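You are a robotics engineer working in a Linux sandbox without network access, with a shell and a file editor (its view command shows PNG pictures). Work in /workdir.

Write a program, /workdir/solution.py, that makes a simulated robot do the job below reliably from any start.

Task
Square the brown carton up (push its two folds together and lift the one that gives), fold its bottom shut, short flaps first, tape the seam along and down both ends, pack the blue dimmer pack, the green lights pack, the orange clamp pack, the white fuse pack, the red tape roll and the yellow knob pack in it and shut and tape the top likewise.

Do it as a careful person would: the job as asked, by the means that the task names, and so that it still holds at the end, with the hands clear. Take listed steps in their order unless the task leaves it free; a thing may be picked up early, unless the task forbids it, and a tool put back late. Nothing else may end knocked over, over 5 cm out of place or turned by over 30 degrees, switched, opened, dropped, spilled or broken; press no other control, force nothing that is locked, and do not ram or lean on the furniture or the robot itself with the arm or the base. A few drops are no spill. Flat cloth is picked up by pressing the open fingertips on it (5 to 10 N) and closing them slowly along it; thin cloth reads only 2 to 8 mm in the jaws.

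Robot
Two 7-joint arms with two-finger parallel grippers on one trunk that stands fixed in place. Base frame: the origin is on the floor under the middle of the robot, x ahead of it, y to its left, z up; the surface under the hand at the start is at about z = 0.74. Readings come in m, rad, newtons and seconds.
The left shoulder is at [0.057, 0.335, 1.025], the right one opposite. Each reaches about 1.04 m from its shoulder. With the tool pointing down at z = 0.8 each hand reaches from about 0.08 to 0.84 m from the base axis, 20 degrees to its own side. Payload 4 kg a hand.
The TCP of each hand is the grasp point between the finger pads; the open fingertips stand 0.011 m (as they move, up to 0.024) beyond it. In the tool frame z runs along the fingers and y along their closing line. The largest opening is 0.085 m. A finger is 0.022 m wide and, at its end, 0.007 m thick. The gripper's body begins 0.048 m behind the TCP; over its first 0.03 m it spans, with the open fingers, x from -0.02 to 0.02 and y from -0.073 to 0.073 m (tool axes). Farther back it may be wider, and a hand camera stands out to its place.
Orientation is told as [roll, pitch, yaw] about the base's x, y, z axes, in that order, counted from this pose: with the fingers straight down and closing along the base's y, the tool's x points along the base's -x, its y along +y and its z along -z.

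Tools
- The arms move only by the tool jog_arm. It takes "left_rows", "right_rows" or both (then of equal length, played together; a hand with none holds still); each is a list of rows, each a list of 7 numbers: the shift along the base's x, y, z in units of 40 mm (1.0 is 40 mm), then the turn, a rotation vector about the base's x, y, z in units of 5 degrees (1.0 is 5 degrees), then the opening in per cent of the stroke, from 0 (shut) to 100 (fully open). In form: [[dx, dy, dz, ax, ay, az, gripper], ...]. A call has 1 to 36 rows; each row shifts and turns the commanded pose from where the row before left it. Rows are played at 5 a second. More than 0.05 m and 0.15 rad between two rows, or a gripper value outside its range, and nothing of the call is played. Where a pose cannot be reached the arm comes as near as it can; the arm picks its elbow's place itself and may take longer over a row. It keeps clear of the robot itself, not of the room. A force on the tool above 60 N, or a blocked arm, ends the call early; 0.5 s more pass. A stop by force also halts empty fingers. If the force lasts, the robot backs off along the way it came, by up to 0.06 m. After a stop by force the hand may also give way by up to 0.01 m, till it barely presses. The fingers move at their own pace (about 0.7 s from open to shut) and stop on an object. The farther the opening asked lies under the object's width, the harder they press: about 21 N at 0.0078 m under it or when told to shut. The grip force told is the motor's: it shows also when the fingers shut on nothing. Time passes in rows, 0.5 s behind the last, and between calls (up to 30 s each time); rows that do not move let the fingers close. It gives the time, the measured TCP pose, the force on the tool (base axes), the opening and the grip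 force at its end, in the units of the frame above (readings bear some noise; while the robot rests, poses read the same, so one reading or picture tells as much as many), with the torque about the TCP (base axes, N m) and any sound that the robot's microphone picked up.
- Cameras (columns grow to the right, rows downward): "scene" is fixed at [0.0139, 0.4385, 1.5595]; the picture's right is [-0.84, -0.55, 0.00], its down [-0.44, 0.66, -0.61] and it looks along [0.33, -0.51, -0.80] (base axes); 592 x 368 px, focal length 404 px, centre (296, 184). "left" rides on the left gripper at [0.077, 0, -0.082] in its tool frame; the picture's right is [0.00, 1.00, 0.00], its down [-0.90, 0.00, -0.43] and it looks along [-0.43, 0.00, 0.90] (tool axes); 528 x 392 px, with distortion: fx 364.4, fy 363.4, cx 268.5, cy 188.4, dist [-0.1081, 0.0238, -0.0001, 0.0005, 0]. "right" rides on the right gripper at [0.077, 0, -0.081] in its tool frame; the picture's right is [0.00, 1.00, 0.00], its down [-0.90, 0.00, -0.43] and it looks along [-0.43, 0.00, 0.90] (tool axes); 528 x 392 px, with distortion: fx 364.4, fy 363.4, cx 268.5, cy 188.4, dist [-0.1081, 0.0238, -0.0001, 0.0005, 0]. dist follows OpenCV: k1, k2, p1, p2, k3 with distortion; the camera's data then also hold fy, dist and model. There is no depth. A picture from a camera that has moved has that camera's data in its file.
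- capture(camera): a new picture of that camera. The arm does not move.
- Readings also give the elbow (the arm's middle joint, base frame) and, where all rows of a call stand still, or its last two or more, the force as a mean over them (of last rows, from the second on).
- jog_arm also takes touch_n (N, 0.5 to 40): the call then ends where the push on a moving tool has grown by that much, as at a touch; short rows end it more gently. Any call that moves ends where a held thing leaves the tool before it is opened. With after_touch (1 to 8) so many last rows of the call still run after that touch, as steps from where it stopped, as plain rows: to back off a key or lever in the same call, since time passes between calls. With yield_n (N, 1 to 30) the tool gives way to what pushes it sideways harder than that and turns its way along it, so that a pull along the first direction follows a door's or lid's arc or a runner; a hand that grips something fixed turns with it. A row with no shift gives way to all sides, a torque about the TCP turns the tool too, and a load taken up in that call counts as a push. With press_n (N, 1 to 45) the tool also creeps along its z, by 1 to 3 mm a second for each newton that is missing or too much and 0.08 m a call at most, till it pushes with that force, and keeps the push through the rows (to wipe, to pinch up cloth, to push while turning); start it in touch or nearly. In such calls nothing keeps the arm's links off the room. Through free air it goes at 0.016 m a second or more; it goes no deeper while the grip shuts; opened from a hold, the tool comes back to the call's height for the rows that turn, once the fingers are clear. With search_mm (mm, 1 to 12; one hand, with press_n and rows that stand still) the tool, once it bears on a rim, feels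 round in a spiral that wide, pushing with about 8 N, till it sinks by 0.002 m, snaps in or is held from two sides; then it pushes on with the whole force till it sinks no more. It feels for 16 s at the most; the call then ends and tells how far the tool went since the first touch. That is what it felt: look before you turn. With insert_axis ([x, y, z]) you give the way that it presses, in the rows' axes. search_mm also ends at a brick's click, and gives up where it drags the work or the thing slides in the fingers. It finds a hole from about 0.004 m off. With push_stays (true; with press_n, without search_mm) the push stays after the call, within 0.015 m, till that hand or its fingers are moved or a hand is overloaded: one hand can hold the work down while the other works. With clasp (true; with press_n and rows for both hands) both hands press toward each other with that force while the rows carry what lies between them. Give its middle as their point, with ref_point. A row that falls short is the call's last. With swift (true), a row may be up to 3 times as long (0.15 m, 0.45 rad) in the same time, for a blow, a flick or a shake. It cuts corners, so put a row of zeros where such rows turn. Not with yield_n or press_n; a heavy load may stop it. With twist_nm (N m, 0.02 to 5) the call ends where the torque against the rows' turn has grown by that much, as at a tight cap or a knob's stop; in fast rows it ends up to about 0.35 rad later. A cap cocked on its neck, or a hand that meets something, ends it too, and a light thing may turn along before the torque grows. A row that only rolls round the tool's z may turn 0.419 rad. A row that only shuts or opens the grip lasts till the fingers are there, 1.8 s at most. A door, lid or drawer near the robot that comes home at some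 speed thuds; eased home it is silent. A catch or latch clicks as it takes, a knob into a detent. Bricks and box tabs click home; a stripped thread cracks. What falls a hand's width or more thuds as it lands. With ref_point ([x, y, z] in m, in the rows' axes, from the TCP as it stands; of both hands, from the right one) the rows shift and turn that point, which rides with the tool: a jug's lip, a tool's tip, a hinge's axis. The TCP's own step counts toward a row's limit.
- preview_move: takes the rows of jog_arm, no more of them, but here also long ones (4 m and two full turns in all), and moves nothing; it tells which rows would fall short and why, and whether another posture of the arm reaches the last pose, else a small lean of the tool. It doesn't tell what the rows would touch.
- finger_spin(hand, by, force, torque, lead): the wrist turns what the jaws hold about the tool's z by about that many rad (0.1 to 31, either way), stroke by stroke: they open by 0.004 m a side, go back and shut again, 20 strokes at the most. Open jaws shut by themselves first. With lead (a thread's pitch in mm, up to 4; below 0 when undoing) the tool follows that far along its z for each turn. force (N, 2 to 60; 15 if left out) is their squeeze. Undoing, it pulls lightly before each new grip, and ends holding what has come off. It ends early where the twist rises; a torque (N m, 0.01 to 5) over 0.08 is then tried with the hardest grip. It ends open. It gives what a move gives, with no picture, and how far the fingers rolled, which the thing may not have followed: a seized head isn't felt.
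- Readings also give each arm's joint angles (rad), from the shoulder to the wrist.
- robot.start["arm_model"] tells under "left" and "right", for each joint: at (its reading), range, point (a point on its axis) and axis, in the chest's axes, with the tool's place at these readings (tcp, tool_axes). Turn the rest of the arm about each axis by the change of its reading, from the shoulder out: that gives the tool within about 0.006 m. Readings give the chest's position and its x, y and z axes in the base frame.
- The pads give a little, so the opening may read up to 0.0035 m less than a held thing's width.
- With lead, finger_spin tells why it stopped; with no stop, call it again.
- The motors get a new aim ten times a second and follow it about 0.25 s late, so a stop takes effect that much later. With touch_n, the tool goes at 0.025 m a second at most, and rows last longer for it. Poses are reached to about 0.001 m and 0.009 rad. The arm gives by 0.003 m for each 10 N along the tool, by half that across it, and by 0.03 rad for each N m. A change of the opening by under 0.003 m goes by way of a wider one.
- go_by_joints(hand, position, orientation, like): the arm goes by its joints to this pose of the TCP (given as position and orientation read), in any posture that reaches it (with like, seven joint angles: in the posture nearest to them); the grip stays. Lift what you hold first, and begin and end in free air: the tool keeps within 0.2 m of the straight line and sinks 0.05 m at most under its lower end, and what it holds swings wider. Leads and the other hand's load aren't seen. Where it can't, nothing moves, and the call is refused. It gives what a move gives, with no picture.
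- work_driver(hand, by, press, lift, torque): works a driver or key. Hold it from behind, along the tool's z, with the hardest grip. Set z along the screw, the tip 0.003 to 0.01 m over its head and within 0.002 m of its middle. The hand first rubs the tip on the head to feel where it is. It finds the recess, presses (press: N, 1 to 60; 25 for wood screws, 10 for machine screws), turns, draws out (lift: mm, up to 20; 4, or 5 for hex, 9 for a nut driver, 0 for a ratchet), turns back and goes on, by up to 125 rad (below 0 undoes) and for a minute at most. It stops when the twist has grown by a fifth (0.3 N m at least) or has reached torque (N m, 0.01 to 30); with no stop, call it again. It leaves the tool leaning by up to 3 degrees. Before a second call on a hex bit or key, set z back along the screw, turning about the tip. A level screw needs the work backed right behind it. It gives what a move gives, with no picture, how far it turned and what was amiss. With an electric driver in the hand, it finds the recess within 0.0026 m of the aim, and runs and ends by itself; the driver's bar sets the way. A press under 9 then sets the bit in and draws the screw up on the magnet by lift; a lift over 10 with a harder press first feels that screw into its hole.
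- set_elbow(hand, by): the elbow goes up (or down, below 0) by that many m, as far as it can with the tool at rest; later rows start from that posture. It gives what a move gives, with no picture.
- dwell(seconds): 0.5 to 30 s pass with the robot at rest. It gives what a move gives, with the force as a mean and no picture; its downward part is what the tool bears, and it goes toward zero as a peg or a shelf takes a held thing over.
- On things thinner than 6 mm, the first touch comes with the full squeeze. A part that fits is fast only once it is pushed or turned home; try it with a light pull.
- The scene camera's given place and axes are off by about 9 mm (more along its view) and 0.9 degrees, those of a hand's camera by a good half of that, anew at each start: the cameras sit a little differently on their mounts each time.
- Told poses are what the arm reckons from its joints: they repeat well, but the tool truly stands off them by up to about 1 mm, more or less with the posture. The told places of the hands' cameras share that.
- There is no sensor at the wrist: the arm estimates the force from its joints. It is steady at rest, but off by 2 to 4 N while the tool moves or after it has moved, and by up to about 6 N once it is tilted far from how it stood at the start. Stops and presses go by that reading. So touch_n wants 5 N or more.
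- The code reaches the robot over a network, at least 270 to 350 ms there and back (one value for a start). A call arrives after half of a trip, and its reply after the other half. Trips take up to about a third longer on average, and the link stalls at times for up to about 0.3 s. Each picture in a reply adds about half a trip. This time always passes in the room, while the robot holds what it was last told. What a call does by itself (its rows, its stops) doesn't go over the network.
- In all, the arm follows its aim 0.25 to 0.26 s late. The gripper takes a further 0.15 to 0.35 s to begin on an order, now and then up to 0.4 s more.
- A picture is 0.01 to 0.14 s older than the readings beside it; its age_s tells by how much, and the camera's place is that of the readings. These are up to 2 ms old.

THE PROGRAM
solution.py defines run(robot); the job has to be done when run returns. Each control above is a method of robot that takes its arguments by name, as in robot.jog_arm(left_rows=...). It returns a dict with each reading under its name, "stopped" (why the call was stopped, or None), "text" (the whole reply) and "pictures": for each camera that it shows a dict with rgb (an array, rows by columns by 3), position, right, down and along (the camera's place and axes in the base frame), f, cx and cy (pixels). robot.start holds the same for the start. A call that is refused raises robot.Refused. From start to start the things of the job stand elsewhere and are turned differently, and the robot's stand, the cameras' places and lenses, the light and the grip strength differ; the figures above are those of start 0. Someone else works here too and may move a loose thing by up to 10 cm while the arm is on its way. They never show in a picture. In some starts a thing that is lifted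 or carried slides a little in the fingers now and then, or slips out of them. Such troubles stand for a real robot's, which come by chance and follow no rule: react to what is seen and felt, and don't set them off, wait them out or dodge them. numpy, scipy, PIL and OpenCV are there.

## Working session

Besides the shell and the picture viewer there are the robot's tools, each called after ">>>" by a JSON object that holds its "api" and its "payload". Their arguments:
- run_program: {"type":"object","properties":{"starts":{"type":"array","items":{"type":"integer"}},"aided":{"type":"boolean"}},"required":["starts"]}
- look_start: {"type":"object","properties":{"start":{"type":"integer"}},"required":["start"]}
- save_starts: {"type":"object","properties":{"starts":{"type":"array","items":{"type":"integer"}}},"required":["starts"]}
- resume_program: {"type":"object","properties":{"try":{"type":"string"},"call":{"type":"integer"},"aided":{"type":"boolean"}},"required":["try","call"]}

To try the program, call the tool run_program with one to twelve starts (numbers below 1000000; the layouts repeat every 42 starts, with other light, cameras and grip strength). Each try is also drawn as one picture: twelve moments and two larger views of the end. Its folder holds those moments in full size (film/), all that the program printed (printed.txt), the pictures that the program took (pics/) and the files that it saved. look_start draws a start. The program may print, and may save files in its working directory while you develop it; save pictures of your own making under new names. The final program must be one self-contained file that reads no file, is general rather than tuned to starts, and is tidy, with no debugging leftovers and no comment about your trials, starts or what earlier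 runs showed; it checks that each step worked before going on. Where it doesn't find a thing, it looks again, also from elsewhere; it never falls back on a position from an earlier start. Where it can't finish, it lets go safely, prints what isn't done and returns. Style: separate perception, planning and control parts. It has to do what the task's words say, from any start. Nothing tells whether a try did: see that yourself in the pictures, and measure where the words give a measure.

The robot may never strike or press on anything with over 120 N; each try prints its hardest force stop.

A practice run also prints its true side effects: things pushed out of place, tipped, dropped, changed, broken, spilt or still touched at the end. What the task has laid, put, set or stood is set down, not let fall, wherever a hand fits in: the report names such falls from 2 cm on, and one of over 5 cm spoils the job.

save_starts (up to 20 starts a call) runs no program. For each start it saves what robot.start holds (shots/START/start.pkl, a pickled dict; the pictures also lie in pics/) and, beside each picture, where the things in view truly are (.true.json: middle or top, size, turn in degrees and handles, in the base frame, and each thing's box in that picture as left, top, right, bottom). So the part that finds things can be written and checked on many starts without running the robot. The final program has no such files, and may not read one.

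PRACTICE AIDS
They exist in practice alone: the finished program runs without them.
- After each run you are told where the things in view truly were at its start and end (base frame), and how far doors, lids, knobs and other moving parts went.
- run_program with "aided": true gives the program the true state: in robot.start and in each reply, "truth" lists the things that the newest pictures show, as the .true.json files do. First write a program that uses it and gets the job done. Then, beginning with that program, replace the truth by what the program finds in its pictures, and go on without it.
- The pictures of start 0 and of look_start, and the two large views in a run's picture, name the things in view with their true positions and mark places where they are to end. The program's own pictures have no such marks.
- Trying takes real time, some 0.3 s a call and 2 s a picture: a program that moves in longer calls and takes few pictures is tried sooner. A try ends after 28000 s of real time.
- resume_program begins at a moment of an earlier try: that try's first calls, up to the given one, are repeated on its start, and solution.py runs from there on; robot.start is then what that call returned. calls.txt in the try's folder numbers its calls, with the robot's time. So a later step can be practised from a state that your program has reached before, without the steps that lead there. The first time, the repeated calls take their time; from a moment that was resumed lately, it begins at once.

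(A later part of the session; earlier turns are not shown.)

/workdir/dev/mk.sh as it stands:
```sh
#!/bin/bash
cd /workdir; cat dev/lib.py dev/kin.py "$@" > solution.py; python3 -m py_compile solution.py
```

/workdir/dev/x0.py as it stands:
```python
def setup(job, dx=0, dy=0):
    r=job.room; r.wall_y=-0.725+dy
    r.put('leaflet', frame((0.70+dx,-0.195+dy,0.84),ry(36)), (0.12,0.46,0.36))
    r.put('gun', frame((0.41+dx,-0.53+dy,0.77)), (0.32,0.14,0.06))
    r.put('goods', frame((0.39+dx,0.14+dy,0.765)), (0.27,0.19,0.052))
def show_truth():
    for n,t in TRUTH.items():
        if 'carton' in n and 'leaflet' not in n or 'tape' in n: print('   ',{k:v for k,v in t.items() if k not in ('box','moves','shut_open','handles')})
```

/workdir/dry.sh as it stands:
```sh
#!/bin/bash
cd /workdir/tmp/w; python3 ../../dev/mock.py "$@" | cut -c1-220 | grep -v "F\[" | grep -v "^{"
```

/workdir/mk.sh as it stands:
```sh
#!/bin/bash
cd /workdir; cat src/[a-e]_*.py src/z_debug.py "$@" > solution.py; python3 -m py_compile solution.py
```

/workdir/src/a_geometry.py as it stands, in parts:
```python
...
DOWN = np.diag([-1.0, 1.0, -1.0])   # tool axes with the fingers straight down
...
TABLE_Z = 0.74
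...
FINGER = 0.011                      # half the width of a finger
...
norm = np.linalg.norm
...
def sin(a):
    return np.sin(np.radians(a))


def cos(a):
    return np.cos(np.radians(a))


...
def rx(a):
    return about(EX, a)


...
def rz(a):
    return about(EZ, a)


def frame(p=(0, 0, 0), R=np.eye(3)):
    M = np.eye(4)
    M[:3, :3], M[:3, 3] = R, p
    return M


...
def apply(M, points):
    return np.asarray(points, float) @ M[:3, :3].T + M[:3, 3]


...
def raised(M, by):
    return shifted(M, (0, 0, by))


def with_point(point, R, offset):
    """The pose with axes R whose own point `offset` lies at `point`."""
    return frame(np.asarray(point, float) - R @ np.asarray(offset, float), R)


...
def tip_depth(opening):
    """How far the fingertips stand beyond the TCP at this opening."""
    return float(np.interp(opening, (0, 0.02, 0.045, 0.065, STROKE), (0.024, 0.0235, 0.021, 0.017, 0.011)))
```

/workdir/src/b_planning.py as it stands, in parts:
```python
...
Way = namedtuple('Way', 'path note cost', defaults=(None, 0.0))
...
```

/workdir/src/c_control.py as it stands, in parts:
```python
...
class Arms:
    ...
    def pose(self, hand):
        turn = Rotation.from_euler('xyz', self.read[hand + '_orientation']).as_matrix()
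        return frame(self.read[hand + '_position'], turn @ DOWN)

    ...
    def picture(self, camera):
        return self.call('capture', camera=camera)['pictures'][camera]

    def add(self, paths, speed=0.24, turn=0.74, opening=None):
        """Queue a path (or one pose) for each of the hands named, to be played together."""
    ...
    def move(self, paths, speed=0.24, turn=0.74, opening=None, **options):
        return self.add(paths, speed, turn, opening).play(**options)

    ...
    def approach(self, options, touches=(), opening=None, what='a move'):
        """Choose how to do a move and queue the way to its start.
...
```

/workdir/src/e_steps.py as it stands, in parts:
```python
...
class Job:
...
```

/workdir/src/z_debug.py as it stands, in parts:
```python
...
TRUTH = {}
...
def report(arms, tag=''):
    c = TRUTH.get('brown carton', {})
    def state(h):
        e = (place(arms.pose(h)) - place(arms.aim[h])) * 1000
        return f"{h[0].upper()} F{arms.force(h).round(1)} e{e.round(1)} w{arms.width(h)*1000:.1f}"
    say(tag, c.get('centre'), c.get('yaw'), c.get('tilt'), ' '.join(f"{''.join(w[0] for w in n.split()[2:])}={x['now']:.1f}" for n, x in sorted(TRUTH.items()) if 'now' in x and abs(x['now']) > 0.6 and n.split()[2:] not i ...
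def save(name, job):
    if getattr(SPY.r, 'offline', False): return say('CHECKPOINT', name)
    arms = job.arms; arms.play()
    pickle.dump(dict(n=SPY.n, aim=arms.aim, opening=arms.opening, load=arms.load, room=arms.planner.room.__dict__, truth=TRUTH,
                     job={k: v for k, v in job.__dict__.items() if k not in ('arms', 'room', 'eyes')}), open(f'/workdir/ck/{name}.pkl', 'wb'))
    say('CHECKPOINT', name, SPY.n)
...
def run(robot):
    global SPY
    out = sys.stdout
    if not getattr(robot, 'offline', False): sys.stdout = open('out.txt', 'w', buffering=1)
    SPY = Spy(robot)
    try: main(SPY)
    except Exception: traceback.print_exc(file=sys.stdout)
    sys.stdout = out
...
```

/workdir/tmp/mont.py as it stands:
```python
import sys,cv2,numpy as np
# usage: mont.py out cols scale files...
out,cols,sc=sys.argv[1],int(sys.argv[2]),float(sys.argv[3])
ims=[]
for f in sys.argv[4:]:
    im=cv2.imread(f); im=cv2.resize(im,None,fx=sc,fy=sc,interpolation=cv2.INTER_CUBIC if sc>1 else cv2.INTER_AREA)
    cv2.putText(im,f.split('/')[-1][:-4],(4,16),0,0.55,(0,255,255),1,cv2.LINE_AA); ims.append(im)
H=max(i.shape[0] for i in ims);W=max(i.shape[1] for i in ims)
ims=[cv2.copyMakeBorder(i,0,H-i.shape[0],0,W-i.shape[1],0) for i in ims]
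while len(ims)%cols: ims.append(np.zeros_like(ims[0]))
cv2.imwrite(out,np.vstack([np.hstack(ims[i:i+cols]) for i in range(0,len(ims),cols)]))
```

```bash
cd /workdir; for r in 008 009 010 011 012 013; do echo "== $r"; cut -c1-170 runs/${r}_start19/out.txt | grep -v "STOP\|TEXT\|posture" | head -24; done
```

```text
== 008
[7] down left p [ 0.3697 -0.009   0.7534] err [-0.3  0.  -0.1] [ 0.1 -0.1 -0.2] F [ 0.9 -0.2 -0.9] M [ 0.14  0.04 -0.01] w 0.0852 0.0 el [0.16 0.02 1.3 ]
[7] down right p [ 0.3699 -0.349   0.78  ] err [-0.1  0.5  0.1] [0.1 0.  0.2] F [-1.7  1.3  1.3] M [-0.45 -0.05  0.01] w 0.0852 0.0 el [ 0.29 -0.5   1.34]
[10] t=23.2  carton [0.37, -0.125, 0.742] -90.0 0 bbf=0 btf=0 bw=178 fbf=0 ftf=0 lbf=0 ltf=0 lw=2 rbf=-0 rtf=-0 rw=2
[11] touch right p [ 0.3702 -0.3332  0.7796] err [ 0.2  0.3 -0.3] [0.  0.  0.2] F [-1.7  0.2 -0.5] M [-0.15 -0.12  0.04] w 0.0852 0.0 el [ 0.29 -0.49  1.34]
[11] t=26.2  carton [0.37, -0.123, 0.742] -90.0 0 bbf=0 btf=0 bw=178 fbf=0 ftf=0 lbf=0 ltf=0 lw=2 rbf=-0 rtf=-0 rw=2
[12] a5 left p [ 0.3697 -0.0089  0.7533] err [-0.3  0.1 -0.2] [-0.  -0.1 -0.3] F [ 1.6 -0.9 -1.8] M [ 0.23  0.14 -0.02] w 0.0852 0.1 el [0.16 0.02 1.3 ]
[12] a5 right p [ 0.3697 -0.3302  0.785 ] err [-0.3  0.1 -0.3] [0.  0.  0.1] F [-0.2 -1.4 -2.9] M [ 0.32 -0.04  0.05] w 0.0852 0.2 el [ 0.29 -0.49  1.34]
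[12] t=27.3  carton [0.37, -0.12, 0.743] -90.0 1 bbf=0 btf=0 bw=178 fbf=0 ftf=0 lbf=0 ltf=0 lw=2 rbf=-0 rtf=-0 rw=2
[13] a10 left p [ 0.3696 -0.0088  0.7533] err [-0.4  0.2 -0.2] [-0.  -0.1 -0.3] F [ 2.  -1.2 -1.5] M [0.28 0.2  0.  ] w 0.0852 0.1 el [0.16 0.02 1.3 ]
[13] a10 right p [ 0.3698 -0.3289  0.797 ] err [-0.2  0.2 -0.2] [0.  0.  0.1] F [-1.7  0.5 -0.3] M [-0.11 -0.17 -0.05] w 0.0852 0.1 el [ 0.28 -0.48  1.35]
[13] t=28.4  carton [0.37, -0.12, 0.742] -90.0 0 bbf=0 btf=0 bw=178 fbf=0 ftf=0 lbf=0 ltf=0 lw=2 rbf=-0 rtf=-0 rw=2
[15] a20 left p [ 0.3697 -0.0088  0.7532] err [-0.3  0.2 -0.3] [-0.  -0.1 -0.3] F [ 1.8 -2.  -1.7] M [ 0.39  0.21 -0.02] w 0.0852 0.1 el [0.16 0.02 1.3 ]
[15] a20 right p [ 0.3697 -0.3235  0.8207] err [-0.3  0.1  0.3] [-0.1 -0.   0.1] F [-2.7 -0.6 -0.2] M [ 0.03 -0.37 -0.09] w 0.0852 0.0 el [ 0.26 -0.46  1.37]
[15] t=30.1  carton [0.37, -0.12, 0.742] -90.0 0 bbf=0 btf=0 bw=178 fbf=0 ftf=0 lbf=0 ltf=0 lw=2 rbf=-0 rtf=-0 rw=2
[16] a30 left p [ 0.3704 -0.0082  0.755 ] err [ 0.4 -0.8 -0.1] [ 0.  -0.  -0.1] F [ 1.4 -1.6 -2.2] M [ 0.16  0.2  -0.1 ] w 0.0852 0.1 el [0.2  0.06 1.32]
[16] a30 right p [ 0.3698 -0.314   0.8421] err [-0.2  0.1 -0.2] [-0.1 -0.   0.1] F [-2.8 -0.6  0.5] M [-0.27 -0.25 -0.08] w 0.0852 0.0 el [ 0.25 -0.45  1.38]
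[16] t=31.4  carton [0.37, -0.121, 0.742] -90.0 0 bbf=0 btf=0 bw=178 fbf=0 ftf=0 lbf=0 ltf=0 lw=2 rbf=-0 rtf=-0 rw=2
[17] a45 left p [ 0.3707 -0.0066  0.7559] err [0.7 0.1 0.1] [-0.   0.1  0.1] F [ 1.8 -0.4 -2.5] M [ 0.05  0.18 -0.15] w 0.0852 0.0 el [0.22 0.09 1.33]
[17] a45 right p [ 0.3698 -0.2921  0.871 ] err [-0.2  1.1 -0.1] [-0.1 -0.   0.1] F [-1.3 -0.4 -1.9] M [ 0.08 -0.15  0.01] w 0.0852 0.1 el [ 0.23 -0.42  1.4 ]
[17] t=32.8  carton [0.37, -0.121, 0.742] -90.0 0 bbf=0 btf=0 bw=178 fbf=0 ftf=0 lbf=0 ltf=0 lw=2 rbf=-0 rtf=-0 rw=2
[19] a60 left p [ 0.3705 -0.0064  0.7562] err [ 0.5 -0.3 -0.2] [ 0.3 -0.1  0. ] F [ 0.5 -0.2 -1. ] M [-0.05  0.02 -0.1 ] w 0.0852 0.1 el [0.24 0.11 1.34]
[19] a60 right p [ 0.37   -0.2647  0.8936] err [0.  0.8 0.1] [-0.1 -0.   0.1] F [-0.2  1.6 -1.2] M [-0.29  0.08  0.16] w 0.0852 0.1 el [ 0.21 -0.4   1.41]
[19] t=34.8  carton [0.37, -0.121, 0.742] -90.0 0 bbf=0 btf=0 bw=178 fbf=0 ftf=0 lbf=0 ltf=0 lw=2 rbf=-0 rtf=-0 rw=2
[20] a75 left p [ 0.3701 -0.0052  0.7572] err [0.1 0.4 0.3] [0.1 0.  0.1] F [-0.7 -1.2 -2.2] M [-0.07 -0.12 -0.02] w 0.0852 0.1 el [0.26 0.13 1.34]
== 009
[9]  [0.37, -0.125, 0.742] -90.0 0  FL [ 1.5 -2.4 -0.2] FR [-2.1 -1.  -1.9]
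[10] a2 [0.371, -0.121, 0.742] -90.0 0  FL [0.8 3.  1.2] FR [-1.5 -6.2 -2.8]
[11] a5 [0.371, -0.121, 0.744] -90.0 1  FL [1.8 2.8 1.2] FR [-2.2 -4.7 -1. ]
[12] a10 [0.371, -0.12, 0.747] -90.0 3  FL [2.  3.7 0.6] FR [-1.1 -5.5 -3.5]
[14] a15 [0.371, -0.119, 0.751] -90.0 5  FL [1.8 6.5 0.9] FR [-1.5 -5.4 -1.2]
[15] OFF right p [ 0.3709 -0.3192  0.8145] err [ 0.9 -5.4  1.3] [-1.1 -0.1 -0.1] F [-0.3 -8.9  0.9] M [-0.47  0.01 -0.01] w 0.0857 0.4 el [ 0.36 -0.18  1.28]
[15] a20 [0.371, -0.118, 0.755] -90.0 7  FL [2.1 8.5 0.9] FR [-0.3 -8.9  0.9]
[16] OFF left p [ 0.371  -0.0056  0.7523] err [ 1.   6.4 -0.2] [ 0.6 -0.2 -0.1] F [ 1.3 12.3  2.2] M [0.25 0.17 0.03] w 0.0852 0.1 el [0.48 0.29 1.06]
[16] OFF right p [ 0.3711 -0.3135  0.8372] err [ 1.1 -9.3  1.1] [-1.9 -0.3 -0.3] F [ -1.2 -15.5   2.7] M [-0.71 -0.07 -0.01] w 0.0857 0.8 el [ 0.35 -0.18  1.29]
[16] a30 [0.371, -0.115, 0.761] -90.0 11  FL [ 1.3 12.3  2.2] FR [ -1.2 -15.5   2.7]
[17] OFF left p [ 0.3717 -0.0005  0.7519] err [ 1.7 11.1 -1. ] [ 1.3 -0.1  0.1] F [ 1.1 21.1  1.6] M [ 0.24  0.12 -0.07] w 0.0852 0.5 el [0.48 0.3  1.06]
[17] OFF right p [ 0.3734 -0.3017  0.868 ] err [  3.4 -18.5   1.8] [-3.4 -0.3 -0.5] F [ -1.5 -24.7   4.5] M [-0.92  0.1   0.05] w 0.0857 1.1 el [ 0.32 -0.17  1.31]
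[17] a45 [0.373, -0.108, 0.77] -90.0 16  FL [ 1.1 21.1  1.6] FR [ -1.5 -24.7   4.5]
[19] OFF left p [ 0.3705 -0.0039  0.7522] err [ 0.5  6.5 -1.9] [0.5 0.  0.2] F [ 3.2 11.5 -2.5] M [ 0.3   0.12 -0.07] w 0.0852 0.1 el [0.48 0.34 1.05]
[19] OFF right p [ 0.3714 -0.2629  0.8928] err [ 1.4 -7.3  3.3] [-0.9  0.  -0.2] F [ -1.8 -13.6   4.5] M [-0.2  -0.12  0.13] w 0.0869 3.2 el [ 0.3  -0.17  1.33]
[19] a60 [0.372, -0.107, 0.787] -90.0 27  FL [ 3.2 11.5 -2.5] FR [ -1.8 -13.6   4.5]
[20] OFF left p [0.3717 0.0028 0.7532] err [ 1.7 12.2 -1.9] [2.2 0.  0.6] F [ 2.4 24.8  0.3] M [0.51 0.18 0.03] w 0.0857 0.1 el [0.48 0.37 1.03]
[20] OFF right p [ 0.3752 -0.247   0.9127] err [  5.2 -23.7   8.2] [-3.4 -0.2 -0.4] F [ -3.9 -38.1  20.6] M [-0.91  0.09  0.44] w 0.0869 3.5 el [ 0.28 -0.16  1.34]
[20] a75 [0.374, -0.098, 0.794] -89.0 31  FL [ 2.4 24.8  0.3] FR [ -3.9 -38.1  20.6]
Traceback (most recent call last):
  File "solution.py", line 92, in run
    try: main(robot)
         ~~~~^^^^^^^
  File "solution.py", line 219, in main
== 010
[8]  [0.37, -0.125, 0.742] -90.0 0 lw=2.0 FL [ 0.2 -1.4 -1.7] FR [-1.8  0.5 -0.5]
[10] 0.7435 0.7485 0.0 [-0.0241  0.7436][-0.3653  0.7486] [0.37, -0.125, 0.742] -90.0 0 lw=2.0 FL [ 1.6 -0.5 -1.3] FR [-0.4 -0.1 -0.1]
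[11] 0.7435 0.7485 0.002 [-0.0258  0.7434][-0.3635  0.7486] [0.37, -0.125, 0.742] -90.0 0 lw=2.0 FL [ 2.1  0.5 -1.8] FR [-1.3 -2.  -1.1]
[12] 0.7435 0.7485 0.004 [-0.0261  0.7433][-0.3634  0.7486] [0.37, -0.125, 0.742] -90.0 0 lw=2.0 FL [ 2.1  3.9 -2.3] FR [-2.3 -4.8 -0.5]
[13] 0.7435 0.7485 0.006 [-0.0259  0.7432][-0.3632  0.7487] [0.37, -0.125, 0.742] -90.0 0 lw=2.0 FL [ 1.   6.6 -0.3] FR [-2.  -7.7 -1.9]
[14] 0.7435 0.7485 0.008 [-0.0264  0.743 ][-0.3631  0.7498] [0.37, -0.125, 0.742] -90.0 0 lw=2.0 FL [ 2.1  9.6 -0.4] FR [-1.8 -9.6 -0.3]
[15] 0.7435 0.7485 0.01 [-0.0264  0.7429][-0.3629  0.7493] [0.37, -0.125, 0.742] -90.0 0 lw=2.0 FL [ 2.5 12.4  0.2] FR [ -1.  -11.3  -1.3]
[16] 0.7435 0.7485 0.012 [-0.0264  0.7429][-0.3627  0.7497] [0.371, -0.124, 0.742] -90.0 0 lw=2.0 FL [ 1.8 14.9  2.5] FR [ -2.  -14.7   0.1]
[18] 0.7435 0.75 0.0 [-0.0244  0.7429][-0.3648  0.7505] [0.37, -0.126, 0.742] -90.0 0 lw=2.0 FL [ 0.5 -1.9 -3.1] FR [-0.5 -0.6 -0.4]
[19] 0.7435 0.75 0.002 [-0.0263  0.7432][-0.364   0.7506] [0.37, -0.125, 0.742] -90.0 0 lw=2.0 FL [ 0.7 -1.3 -1.4] FR [-1.1 -1.5 -1.9]
[20] 0.7435 0.75 0.004 [-0.0264  0.7431][-0.3636  0.7506] [0.37, -0.125, 0.742] -90.0 0 lw=2.0 FL [ 0.   2.3 -0.4] FR [-0.7 -4.4 -0.1]
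[21] 0.7435 0.75 0.006 [-0.0263  0.743 ][-0.3631  0.7506] [0.371, -0.125, 0.742] -90.0 0 lw=2.0 FL [ 0.6  4.9 -0.8] FR [-1.4 -7.4 -1. ]
[22] 0.7435 0.75 0.008 [-0.0259  0.7427][-0.3629  0.7507] [0.371, -0.125, 0.742] -90.0 0 lw=2.0 FL [1.9 7.7 0.1] FR [ -2.  -11.6  -0.7]
[23] 0.7435 0.75 0.01 [-0.026   0.7427][-0.3627  0.7511] [0.371, -0.125, 0.742] -90.0 0 lw=2.0 FL [ 2.4 10.   2.2] FR [ -1.4 -12.1  -0.9]
[24] 0.7435 0.75 0.012 [-0.026   0.7427][-0.3626  0.7516] [0.371, -0.125, 0.742] -90.0 0 lw=2.0 FL [ 1.4 12.5  3.1] FR [ -2.1 -15.   -0.3]
[26] 0.745 0.7485 0.0 [-0.0241  0.7447][-0.3654  0.7486] [0.37, -0.125, 0.742] -90.0 0 lw=2.0 FL [ 0.4  0.2 -0.6] FR [-2.6  0.9 -0.6]
[27] 0.745 0.7485 0.002 [-0.026   0.7451][-0.3634  0.7485] [0.37, -0.125, 0.742] -90.0 0 lw=2.0 FL [1.4 0.2 0.8] FR [-2.6  0.7 -0.8]
[28] 0.745 0.7485 0.004 [-0.0262  0.745 ][-0.3631  0.7486] [0.37, -0.125, 0.742] -90.0 0 lw=2.0 FL [1.  4.6 1.1] FR [-1.3 -2.7 -1.2]
[29] 0.745 0.7485 0.006 [-0.0265  0.7448][-0.3632  0.7488] [0.37, -0.125, 0.742] -90.0 0 lw=2.0 FL [-0.1  7.1  1. ] FR [-1.2 -6.6 -0.9]
[30] 0.745 0.7485 0.008 [-0.0265  0.7448][-0.363   0.7492] [0.37, -0.125, 0.742] -90.0 0 lw=2.0 FL [0.6 9.1 0.5] FR [ -1.4 -11.1  -0.6]
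[31] 0.745 0.7485 0.01 [-0.0264  0.7447][-0.3627  0.7496] [0.37, -0.124, 0.742] -90.0 0 lw=2.0 FL [ 0.8 11.9  2.3] FR [ -1.2 -12.8  -0.4]
[32] 0.745 0.7485 0.012 [-0.0265  0.7448][-0.3626  0.7501] [0.37, -0.124, 0.742] -90.0 0 lw=2.0 FL [ 1.8 13.4  3.9] FR [ -1.7 -15.2   0. ]
[34] 0.7425 0.747 0.0 [-0.0248  0.7422][-0.3652  0.7473] [0.37, -0.125, 0.742] -90.0 0 lw=2.0 FL [ 0.8 -1.2 -0.3] FR [0.3 0.  0.1]
[35] 0.7425 0.747 0.002 [-0.0262  0.7428][-0.3637  0.7476] [0.369, -0.125, 0.742] -90.0 0 lw=2.0 FL [ 1.1  0.  -0.1] FR [ 0.5 -2.9 -0.5]
== 011
[3] 0.7425 0.747 0.004 [-0.0263  0.7427][-0.3634  0.7475] [0.37, -0.125, 0.742] -90.0 0 lw=2.0 FL [ 0.5  3.2 -0.5] FR [-3.4 -3.3 -2.9]
[4] 0.7425 0.747 0.01 [-0.0261  0.7426][-0.3628  0.748 ] [0.37, -0.125, 0.742] -90.0 0 lw=2.2 FL [ 1.8 11.2  3.7] FR [ -3.5 -12.7  -1.2]
[5] 0.7425 0.747 0.013000000000000001 [-0.0262  0.7424][-0.3627  0.7486] [0.371, -0.124, 0.742] -89.0 0 lw=2.4 FL [ 2.5 14.4  3.7] FR [ -3.4 -18.4   0.4]
[6] OFF left p [ 0.3715 -0.0635  0.7657] err [ 1.5 13.7 -1.7] [2.1 0.3 0.6] F [ 1.1 19.1  4. ] M [ 0.73  0.29 -0.19] w 0.0857 0.4 el [0.34 0.21 1.32]
[6] OFF right p [ 0.374  -0.3279  0.7763] err [  4.  -12.8   1.4] [-1.9 -0.6 -0.6] F [ -3.8 -23.3   0. ] M [-0.34 -0.36  0.07] w 0.0857 0.9 el [ 0.28 -0.45  1.36]
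[6] 0.7425 0.747 0.016 [-0.0264  0.7422][-0.3627  0.7495] [0.371, -0.124, 0.742] -89.0 0 lw=2.7 FL [ 1.1 19.1  4. ] FR [ -3.8 -23.3   0. ]
[7] OFF left p [ 0.3717 -0.0636  0.7653] err [ 1.7 16.6 -2.1] [2.6 0.4 0.7] F [ 0.1 23.7  4.3] M [ 0.85  0.18 -0.09] w 0.0857 1.2 el [0.34 0.21 1.32]
[7] OFF right p [ 0.3753 -0.3276  0.776 ] err [  5.3 -15.5   1.1] [-2.2 -0.6 -0.6] F [ -3.1 -27.3  -1.3] M [-0.44 -0.3   0.21] w 0.0857 0.8 el [ 0.28 -0.45  1.36]
[7] 0.7425 0.747 0.019 [-0.0263  0.7421][-0.3625  0.7494] [0.371, -0.124, 0.742] -89.0 0 lw=2.6 FL [ 0.1 23.7  4.3] FR [ -3.1 -27.3  -1.3]
[8] OFF left p [ 0.3718 -0.0632  0.7646] err [ 1.8 20.  -2.8] [3.  0.5 0.8] F [ 1.3 27.4  4.9] M [ 0.84  0.2  -0.11] w 0.0857 0.6 el [0.34 0.21 1.31]
[8] OFF right p [ 0.376  -0.3269  0.7765] err [  6.  -17.8   1.6] [-2.6 -0.8 -0.6] F [ -2.1 -30.6  -0.3] M [-0.95 -0.07  0.25] w 0.0857 1.3 el [ 0.28 -0.45  1.36]
[8] 0.7425 0.747 0.022 [-0.0258  0.7416][-0.362   0.7501] [0.372, -0.124, 0.742] -89.0 0 lw=3.1 FL [ 1.3 27.4  4.9] FR [ -2.1 -30.6  -0.3]
[9] OFF left p [ 0.3719 -0.0627  0.7641] err [ 1.9 23.5 -3.3] [3.7 0.5 0.8] F [ 3.  28.5  6. ] M [ 0.94  0.07 -0.04] w 0.0857 0.3 el [0.34 0.21 1.32]
[9] OFF right p [ 0.3768 -0.3259  0.7763] err [  6.8 -19.8   1.4] [-2.9 -0.8 -0.7] F [ -3.1 -32.   -1.1] M [-0.75 -0.13  0.37] w 0.0857 1.2 el [ 0.28 -0.44  1.36]
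[9] 0.7425 0.747 0.025 [-0.025   0.7416][-0.3612  0.7501] [0.372, -0.123, 0.742] -89.0 0 lw=3.0 FL [ 3.  28.5  6. ] FR [ -3.1 -32.   -1.1]
[10] OFF left p [ 0.3718 -0.0626  0.7637] err [ 1.8 26.6 -3.7] [4.3 0.7 0.9] F [ 4.3 30.3  6.9] M [ 0.93  0.11 -0.03] w 0.0857 0.4 el [0.34 0.2  1.32]
[10] OFF right p [ 0.3783 -0.3255  0.7752] err [  8.3 -22.4   0.3] [-3.4 -1.2 -1. ] F [ -3.9 -30.5   0.5] M [-1.17 -0.16  0.21] w 0.0857 1.8 el [ 0.28 -0.44  1.36]
[10] 0.7425 0.747 0.028 [-0.0247  0.7416][-0.361   0.7493] [0.372, -0.123, 0.742] -89.0 0 lw=2.6 FL [ 4.3 30.3  6.9] FR [ -3.9 -30.5   0.5]
[12] 0.742 0.746 0.004 [-0.0264  0.7422][-0.3636  0.7462] [0.369, -0.125, 0.742] -90.0 0 lw=2.0 FL [ 1.5  2.7 -0.4] FR [-2.2 -4.3 -3.2]
[13] 0.742 0.746 0.01 [-0.0263  0.7422][-0.3626  0.7474] [0.369, -0.124, 0.742] -89.0 0 lw=2.0 FL [ 1.7 10.9  2.1] FR [ -2.2 -12.2  -1.3]
[14] 0.742 0.746 0.013000000000000001 [-0.0259  0.7418][-0.3624  0.7477] [0.37, -0.124, 0.742] -89.0 0 lw=2.7 FL [ 0.7 15.2  4.4] FR [ -1.5 -15.9  -1.5]
[15] OFF left p [ 0.3717 -0.0629  0.7653] err [ 1.7 14.3 -1.6] [2.1 0.3 0.7] F [ 0.7 18.7  4.7] M [0.72 0.14 0.12] w 0.0857 0.6 el [0.34 0.21 1.32]
[15] OFF right p [ 0.3742 -0.3278  0.7742] err [  4.2 -12.7   0.3] [-1.8 -0.5 -0.5] F [ -3.2 -22.    0.8] M [-0.71 -0.15  0.14] w 0.0857 0.7 el [ 0.28 -0.45  1.36]
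[15] 0.742 0.746 0.016 [-0.0258  0.7418][-0.3625  0.7473] [0.37, -0.124, 0.742] -89.0 0 lw=2.5 FL [ 0.7 18.7  4.7] FR [ -3.2 -22.    0.8]
== 012
100 x 0 corner z 0.7397 [ 0.2  0.4 13.2] 0.0857
100 x -20 corner z 0.7374 [0.7 1.9 6.4] 0.0859
100 x -40 corner z 0.736 [1.8 0.4 0.9] 0.0859
100 y 15 corner z 0.7395 [ 0.9 -0.5 14.8] 0.0857
100 y 35 corner z 0.7399 [ 1.2  0.9 14. ] 0.0857
0 x 0 corner z 0.7399 [ 0.5 -0.6 14.7] 0.0
0 x -20 corner z 0.7387 [ 0.6 -0.4 11.8] 0.0
0 x -40 corner z 0.7382 [-2.   1.3 10.9] 0.0
0 y 15 corner z 0.7397 [ 0.8 -0.9 14.5] 0.0
0 y 35 corner z 0.7398 [ 0.6 -0.1 14.3] 0.0
[41] push[-0.0266  0.7425][-0.364   0.7483] [0.371, -0.126, 0.742] -90.0 0 lw=2.6 FL [ 0.5 12.   4.6] FR [ -1.6 -14.7  -1.2]
[42] push[-0.0264  0.7424][-0.3638  0.7488] [0.371, -0.126, 0.742] -90.0 0 lw=2.8 FL [ 0.8 16.5  6.1] FR [ -2.7 -18.2  -0.9]
[43] push[-0.0265  0.7423][-0.3643  0.7489] [0.371, -0.126, 0.742] -89.0 0 lw=2.8 FL [ 1.1 21.4  8.5] FR [ -4.4 -23.3  -0.6]
[44] a4[-0.0264  0.7423][-0.3635  0.7537] [0.372, -0.126, 0.742] -89.0 0 lw=4.8 FL [ 0.8 21.2  8. ] FR [ -1.6 -25.   -0.6]
[45] a8[-0.0264  0.7423][-0.3622  0.764 ] [0.372, -0.126, 0.742] -89.0 0 lw=9.1 FL [ 0.8 21.7  8.1] FR [ -1.3 -23.3   1.5]
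[46] a12[-0.0263  0.7423][-0.3605  0.7736] [0.372, -0.126, 0.742] -90.0 0 lw=13.2 FL [ 0.6 15.6  5.6] FR [ -0.1 -17.1   0.5]
[47] a16[-0.0264  0.7423][-0.3583  0.7828] [0.371, -0.126, 0.742] -90.0 0 lw=16.9 FL [ 0.8 10.4  3. ] FR [ -3.1 -11.7  -1.1]
[48] a20[-0.0262  0.7423][-0.3565  0.7913] [0.371, -0.126, 0.743] -90.0 1 lw=19.2 FL [1.1 6.  1.1] FR [-1.7 -6.2 -1. ]
[49] a30[-0.0257  0.742 ][-0.3463  0.8132] [0.371, -0.126, 0.742] -90.0 0 lw=29.7 FL [1.  5.6 0.5] FR [-2.5 -5.7 -1.2]
[50] a45[-0.0249  0.743 ][-0.3235  0.8423] [0.37, -0.126, 0.742] -90.0 0 lw=45.1 FL [ 0.8  3.8 -2.8] FR [-0.4 -3.6 -1.7]
[52] a60[-0.0251  0.7458][-0.2956  0.8648] [0.37, -0.126, 0.744] -90.0 1 lw=60.8 FL [ 1.3  2.  -2.1] FR [-1.8 -2.8 -2.2]
[53] a75[-0.0258  0.7489][-0.2614  0.8793] [0.37, -0.127, 0.746] -90.0 2 lw=77.3 FL [ 0.1  2.  -2.7] FR [-2.4 -2.5  2.6]
[54] a90[-0.0268  0.7517][-0.2238  0.8826] [0.37, -0.127, 0.748] -90.0 3 lw=95.4 FL [ 0.3  1.8 -1.6] FR [-1.  -1.6 -1.1]
[56] a100[-0.026   0.7549][-0.2011  0.88  ] [0.37, -0.127, 0.749] -90.0 4 lw=105.2 FL [ 2.8  3.7 -0.8] FR [-2.1 -4.8  0.4]
== 013
[9] table right p [ 0.3701 -0.3865  0.761 ] err [0.1 1.  5. ] [-0.  -0.1 -0.1] F [-0.8  2.8 15. ] M [-0.25  0.15 -0.04] w 0.0492 4.6 el [ 0.31 -0.26  1.35]
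[13] push[-0.0269  0.7426][-0.3637  0.7484] [0.372, -0.126, 0.742] -90.0 0 lw=2.4 FL [ 0.1 22.8  6.3] FR [ -3.  -22.6  -1.3]
[14] a20[-0.0309  0.7423][-0.3627  0.79  ] [0.372, -0.131, 0.744] -90.0 1 lw=16.9 FL [0.5 8.4 2.8] FR [-1.6 -5.9 -0.3]
[15] a60[-0.0758  0.743 ][-0.3531  0.8606] [0.371, -0.177, 0.742] -90.0 0 lw=56.9 FL [-0.3  8.5  3.5] FR [-2.2 -8.6  8. ]
[16] a90[-0.1195  0.7445][-0.3476  0.8739] [0.376, -0.222, 0.744] -90.0 1 lw=82.5 FL [-1.7 34.1  9.1] FR [ -2.7 -22.8  14.3]
[18] press right p [ 0.374  -0.3393  0.8965] err [  4.  -13.2   7.3] [-0.9 -0.6 -0.7] F [ -1.3 -22.4  15.6] M [-0.34 -0.13  0.14] w 0.0499 12.1 el [ 0.22 -0.32  1.41]
[18] press[-0.1203  0.7448][-0.3513  0.8681] [0.376, -0.223, 0.744] -90.0 1 lw=82.8 FL [-1.7 32.5  8.7] FR [ -1.3 -22.4  15.6]
[19] level left p [ 0.3741 -0.1117  0.7531] err [0. 0. 0.] [0. 0. 0.] F [1.  1.8 0.4] M [-0.08  0.12 -0.1 ] w 0.0852 0.0 el [0.22 0.07 1.31]
[19] level right p [ 0.3736 -0.3308  0.905 ] err [0. 0. 0.] [0. 0. 0.] F [-0.2 -1.1 -0.3] M [-0.32  0.09  0.07] w 0.0451 1.3 el [ 0.16 -0.28  1.43]
[19] level[-0.1251  0.7452][-0.3511  0.8818] [0.375, -0.229, 0.742] -90.0 0 lw=80.5 FL [1.  1.8 0.4] FR [-0.2 -1.1 -0.3]
[20] left away[-0.0251  0.9447][-0.3504  0.8813] [0.376, -0.182, 0.742] -90.0 0 lw=36.1 FL [ 0.8  0.1 -4.1] FR [-2.6  0.7 -2.9]
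[22] over140[-0.0253  0.9446][-0.2331  0.8316] [0.376, -0.182, 0.742] -90.0 0 lw=36.1 FL [ 0.5 -1.5 -0.5] FR [ 0.2  0.5 -0.4]
[24] back[-0.0253  0.9446][-0.3415  0.8798] [0.376, -0.182, 0.742] -90.0 0 lw=36.1 FL [ 1.4 -1.  -0.8] FR [-2.4  0.6  1.5]
[25] free[-0.0253  0.9446][-0.341   0.9132] [0.376, -0.182, 0.742] -90.0 0 lw=36.1 FL [ 1.3 -1.3 -1. ] FR [-1.  -0.9 -0.8]
[26] free[-0.0253  0.9446][-0.3413  0.913 ] [0.376, -0.182, 0.742] -90.0 0 lw=36.1 FL [ 1.8 -0.9 -0.9] FR [-0.5 -0.6 -0.8]
[27] end[-0.0253  0.9445][-0.3408  0.983 ] [0.376, -0.182, 0.742] -90.0 0 lw=36.1 FL [ 1.2 -0.1  0.4] FR [-1.5  1.1 -2. ]
```

View /workdir/runs/021_start19/film.png

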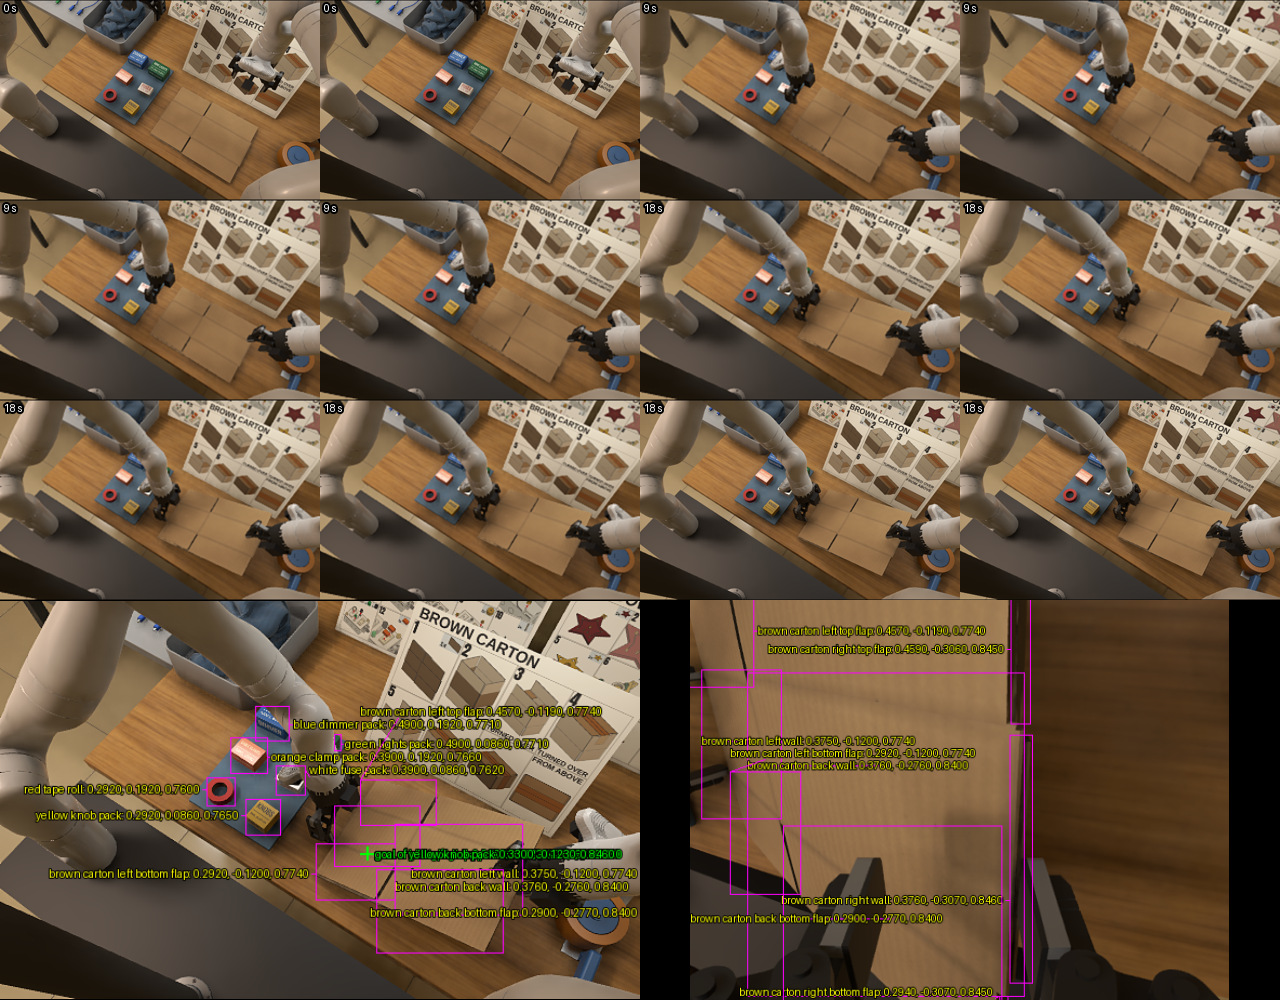

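```bash
cd /workdir; cat > dev/x2.py <<'EOF'
def main(robot):
    job=Job(robot); setup(job); arms=job.arms
    flat=frame((0.37,-0.125,TABLE_Z)); mouth=0.045; lw=0.06
    def left(y,z,lean): return flat@with_point((0,y,z),rx(-lean)@rz(-90)@DOWN,(-FINGER,0,tip_depth(lw)))
    def right(y,z,lean,yaw=180): return flat@with_point((0,y,z),rx(lean)@rz(yaw)@DOWN,(0,-mouth/2*cos(yaw),tip_depth(mouth)))
    L=lambda d,z: left(0.1-d,z,14+max(d,0)*200)
    Rr=lambda d,z,a=0: right(-0.1-0.14*cos(a)+d,z+0.14*sin(a),25)
    arms.approach({'left':[Way([raised(L(-0.01,0.004),0.1),L(-0.01,0.004),L(0.02,0.004)])],'right':[Way([raised(Rr(-0.01,0.008),0.1),Rr(-0.01,0.008),Rr(0.02,0.008,30)])]},('table','carton'),{'left':lw,'right':mouth})
    arms.picture('scene')
    def rep(t):
        l=apply(arms.pose('left'),(-FINGER,0,tip_depth(lw))); r=apply(arms.pose('right'),(0,mouth/2,tip_depth(mouth)))
        report(arms,t+f' L{l[1:]} R{r[1:]} d{norm(l-r):.4f}')
    for press,dl,dr in ((0.016,0,0),(0.026,-1.5,-1.5),(0.026,1.5,1.5),(0.016,1.5,1.5),(0.016,-1.5,1.5),(0.016,1.5,-1.5),(0.010,0,0),(0.026,-2.5,-2.5)):
        zl,zr=0.0035+dl/1000,0.0084+dr/1000
        flat=frame((*TRUTH['brown carton']['centre'][:2],TABLE_Z),rz(TRUTH['brown carton']['yaw']+90))
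        print('---',press,dl,dr)
        arms.add({'left':L(-0.006,zl),'right':Rr(-0.006,zr)},speed=0.1)
        arms.move({'left':L(press,zl),'right':Rr(press,zr)},speed=0.03); rep('push')
        arms.move({'left':L(press,zl),'right':Rr(press,zr,7)},speed=0.03); rep('lift')
        arms.add({'left':L(press,zl),'right':Rr(press,zr-0.001)},speed=0.04).add({'left':L(0.004,zl),'right':Rr(0.004,zr)},speed=0.05)
        arms.move({'left':L(-0.006,zl),'right':Rr(-0.006,zr)},speed=0.05); rep('free')
EOF
./mk.sh dev/x0.py dev/x2.py; sed -i "s#if not getattr(robot, 'offline', False): sys.stdout = open('out.txt', 'w', buffering=1)#if not getattr(robot, 'offline', False): sys.stdout = open('out.txt', 'w', buffering=1)#" src/z_debug.py; ls runs/021_start19; ./dry.sh 19 | head -5
```

```text
calls.txt
film
film.png
log.txt
pics
printed.txt
solution.py
===== 19
[0 0s]   plan 0.1s cost 1.9 [('l', '1.3', 0, 4, None), ('r', '0.6', 0, 4, None)]
--- 0.016 0 0
--- 0.026 -1.5 -1.5
--- 0.026 1.5 1.5
```

```bash
cd /workdir; sed -i "s#if not getattr(robot, 'offline', False):#if type(robot).__name__ != 'Mock':#; s#if getattr(SPY.r, 'offline', False):#if type(SPY.r).__name__ == 'Mock':#" src/z_debug.py; ./mk.sh dev/x0.py dev/x2.py; cat > show.sh <<'EOF'
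#!/bin/bash
cd /workdir; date; d=$(ls -d runs/* | tail -1); echo $d; cut -c1-${W:-200} $d/out.txt; p=$(ls $d/pics/*.png | grep -v /000_); [ -n "$p" ] && python3 tmp/mont.py tmp/b.png ${1:-3} ${2:-1} $p
EOF
chmod +x show.sh
```

```text
(no output)
```

>>> {"api": "run_program", "payload": {"starts": [19], "aided": true}}

```text
start 19: the program ran to its end; ended at 70 s after 34 calls; force stops 0; side effects: none; picture: runs/022_start19/film.png
truly, at the start (base frame, m): brown carton middle [0.37, -0.125, 0.742], turned -90.0 degrees; blue dimmer pack middle [0.49, 0.192, 0.771], turned -88.0 degrees; brown carton inside top [0.325, -0.125, 0.813], turned -90.0 degrees; green lights pack middle [0.49, 0.086, 0.771], turned -92.0 degrees; orange clamp pack middle [0.39, 0.192, 0.766], turned -93.0 degrees; white fuse pack middle [0.39, 0.086, 0.762], turned -86.0 degrees; red tape roll middle [0.292, 0.192, 0.76], turned -90.0 degrees; yellow knob pack middle [0.292, 0.086, 0.765], turned -94.0 degrees; carton leaflet middle [0.66, -0.195, 0.873], turned -90.0 degrees; brown carton back top flap middle [0.456, -0.265, 0.751], turned to 0.0 degrees (shut 90.0, open 0.0); brown carton back wall middle [0.37, -0.265, 0.751], turned to 178.0 degrees (shut 90.0, open 0.0); brown carton front top flap middle [0.456, -0.125, 0.742], turned to 0.0 degrees (shut 90.0, open 0.0); brown carton left top flap middle [0.452, -0.095, 0.748], turned to 0.0 degrees (shut 90.0, open 0.0); brown carton left wall middle [0.37, -0.095, 0.748], turned to 2.0 degrees (shut 90.0, open 0.0); goods board middle [0.39, 0.14, 0.745], turned -90.0 degrees; brown carton back bottom flap middle [0.284, -0.265, 0.751], turned to 0.0 degrees (shut 90.0, open 0.0)
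truly, at the end (base frame, m): brown carton middle [0.371, -0.136, 0.742], turned -90.0 degrees; blue dimmer pack middle [0.49, 0.192, 0.771], turned -88.0 degrees; brown carton inside top [0.327, -0.136, 0.813], turned -90.0 degrees; green lights pack middle [0.49, 0.086, 0.771], turned -92.0 degrees; orange clamp pack middle [0.39, 0.192, 0.766], turned -93.0 degrees; white fuse pack middle [0.39, 0.086, 0.762], turned -86.0 degrees; red tape roll middle [0.292, 0.192, 0.76], turned -90.0 degrees; yellow knob pack middle [0.292, 0.086, 0.765], turned -94.0 degrees; brown carton right wall middle [0.372, -0.306, 0.744], turned to 2.0 degrees (shut 90.0, open 0.0); brown carton left wall middle [0.371, -0.106, 0.748], turned to 2.0 degrees (shut 90.0, open 0.0); brown carton back wall middle [0.372, -0.276, 0.751], turned to 178.0 degrees (shut 90.0, open 0.0); brown carton right bottom flap middle [0.289, -0.306, 0.744], turned to 0.1 degrees (shut 90.0, open 0.0); brown carton right top flap middle [0.454, -0.306, 0.744], turned to -0.0 degrees (shut 90.0, open 0.0); brown carton left top flap middle [0.454, -0.106, 0.748], turned to 0.0 degrees (shut 90.0, open 0.0); brown carton left bottom flap middle [0.289, -0.106, 0.748], turned to 0.0 degrees (shut 90.0, open 0.0); brown carton back bottom flap middle [0.285, -0.276, 0.751], turned to 0.0 degrees (shut 90.0, open 0.0)
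truly, parts that move: brown carton back top flap turns from 90 (shut) to 0 (open) degrees: 0 at the start, 0 to 0 on the way, 0 at the end; brown carton back wall turns from 90 (shut) to 0 (open) degrees: 178 at the start, 169.2 to 178 on the way, 178 at the end; brown carton front top flap turns from 90 (shut) to 0 (open) degrees: 0 at the start, 0 to 0.1 on the way, 0.1 at the end; brown carton left top flap turns from 90 (shut) to 0 (open) degrees: 0 at the start, 0 to 0 on the way, 0 at the end; brown carton left wall turns from 90 (shut) to 0 (open) degrees: 2 at the start, 2 to 10.8 on the way, 2 at the end; brown carton back bottom flap turns from 90 (shut) to 0 (open) degrees: 0 at the start, 0 to 0 on the way, 0 at the end; brown carton left bottom flap turns from 90 (shut) to 0 (open) degrees: 0 at the start, 0 to 0 on the way, 0 at the end; brown carton front bottom flap turns from 90 (shut) to 0 (open) degrees: 0 at the start, 0 to 0.3 on the way, 0.3 at the end
```

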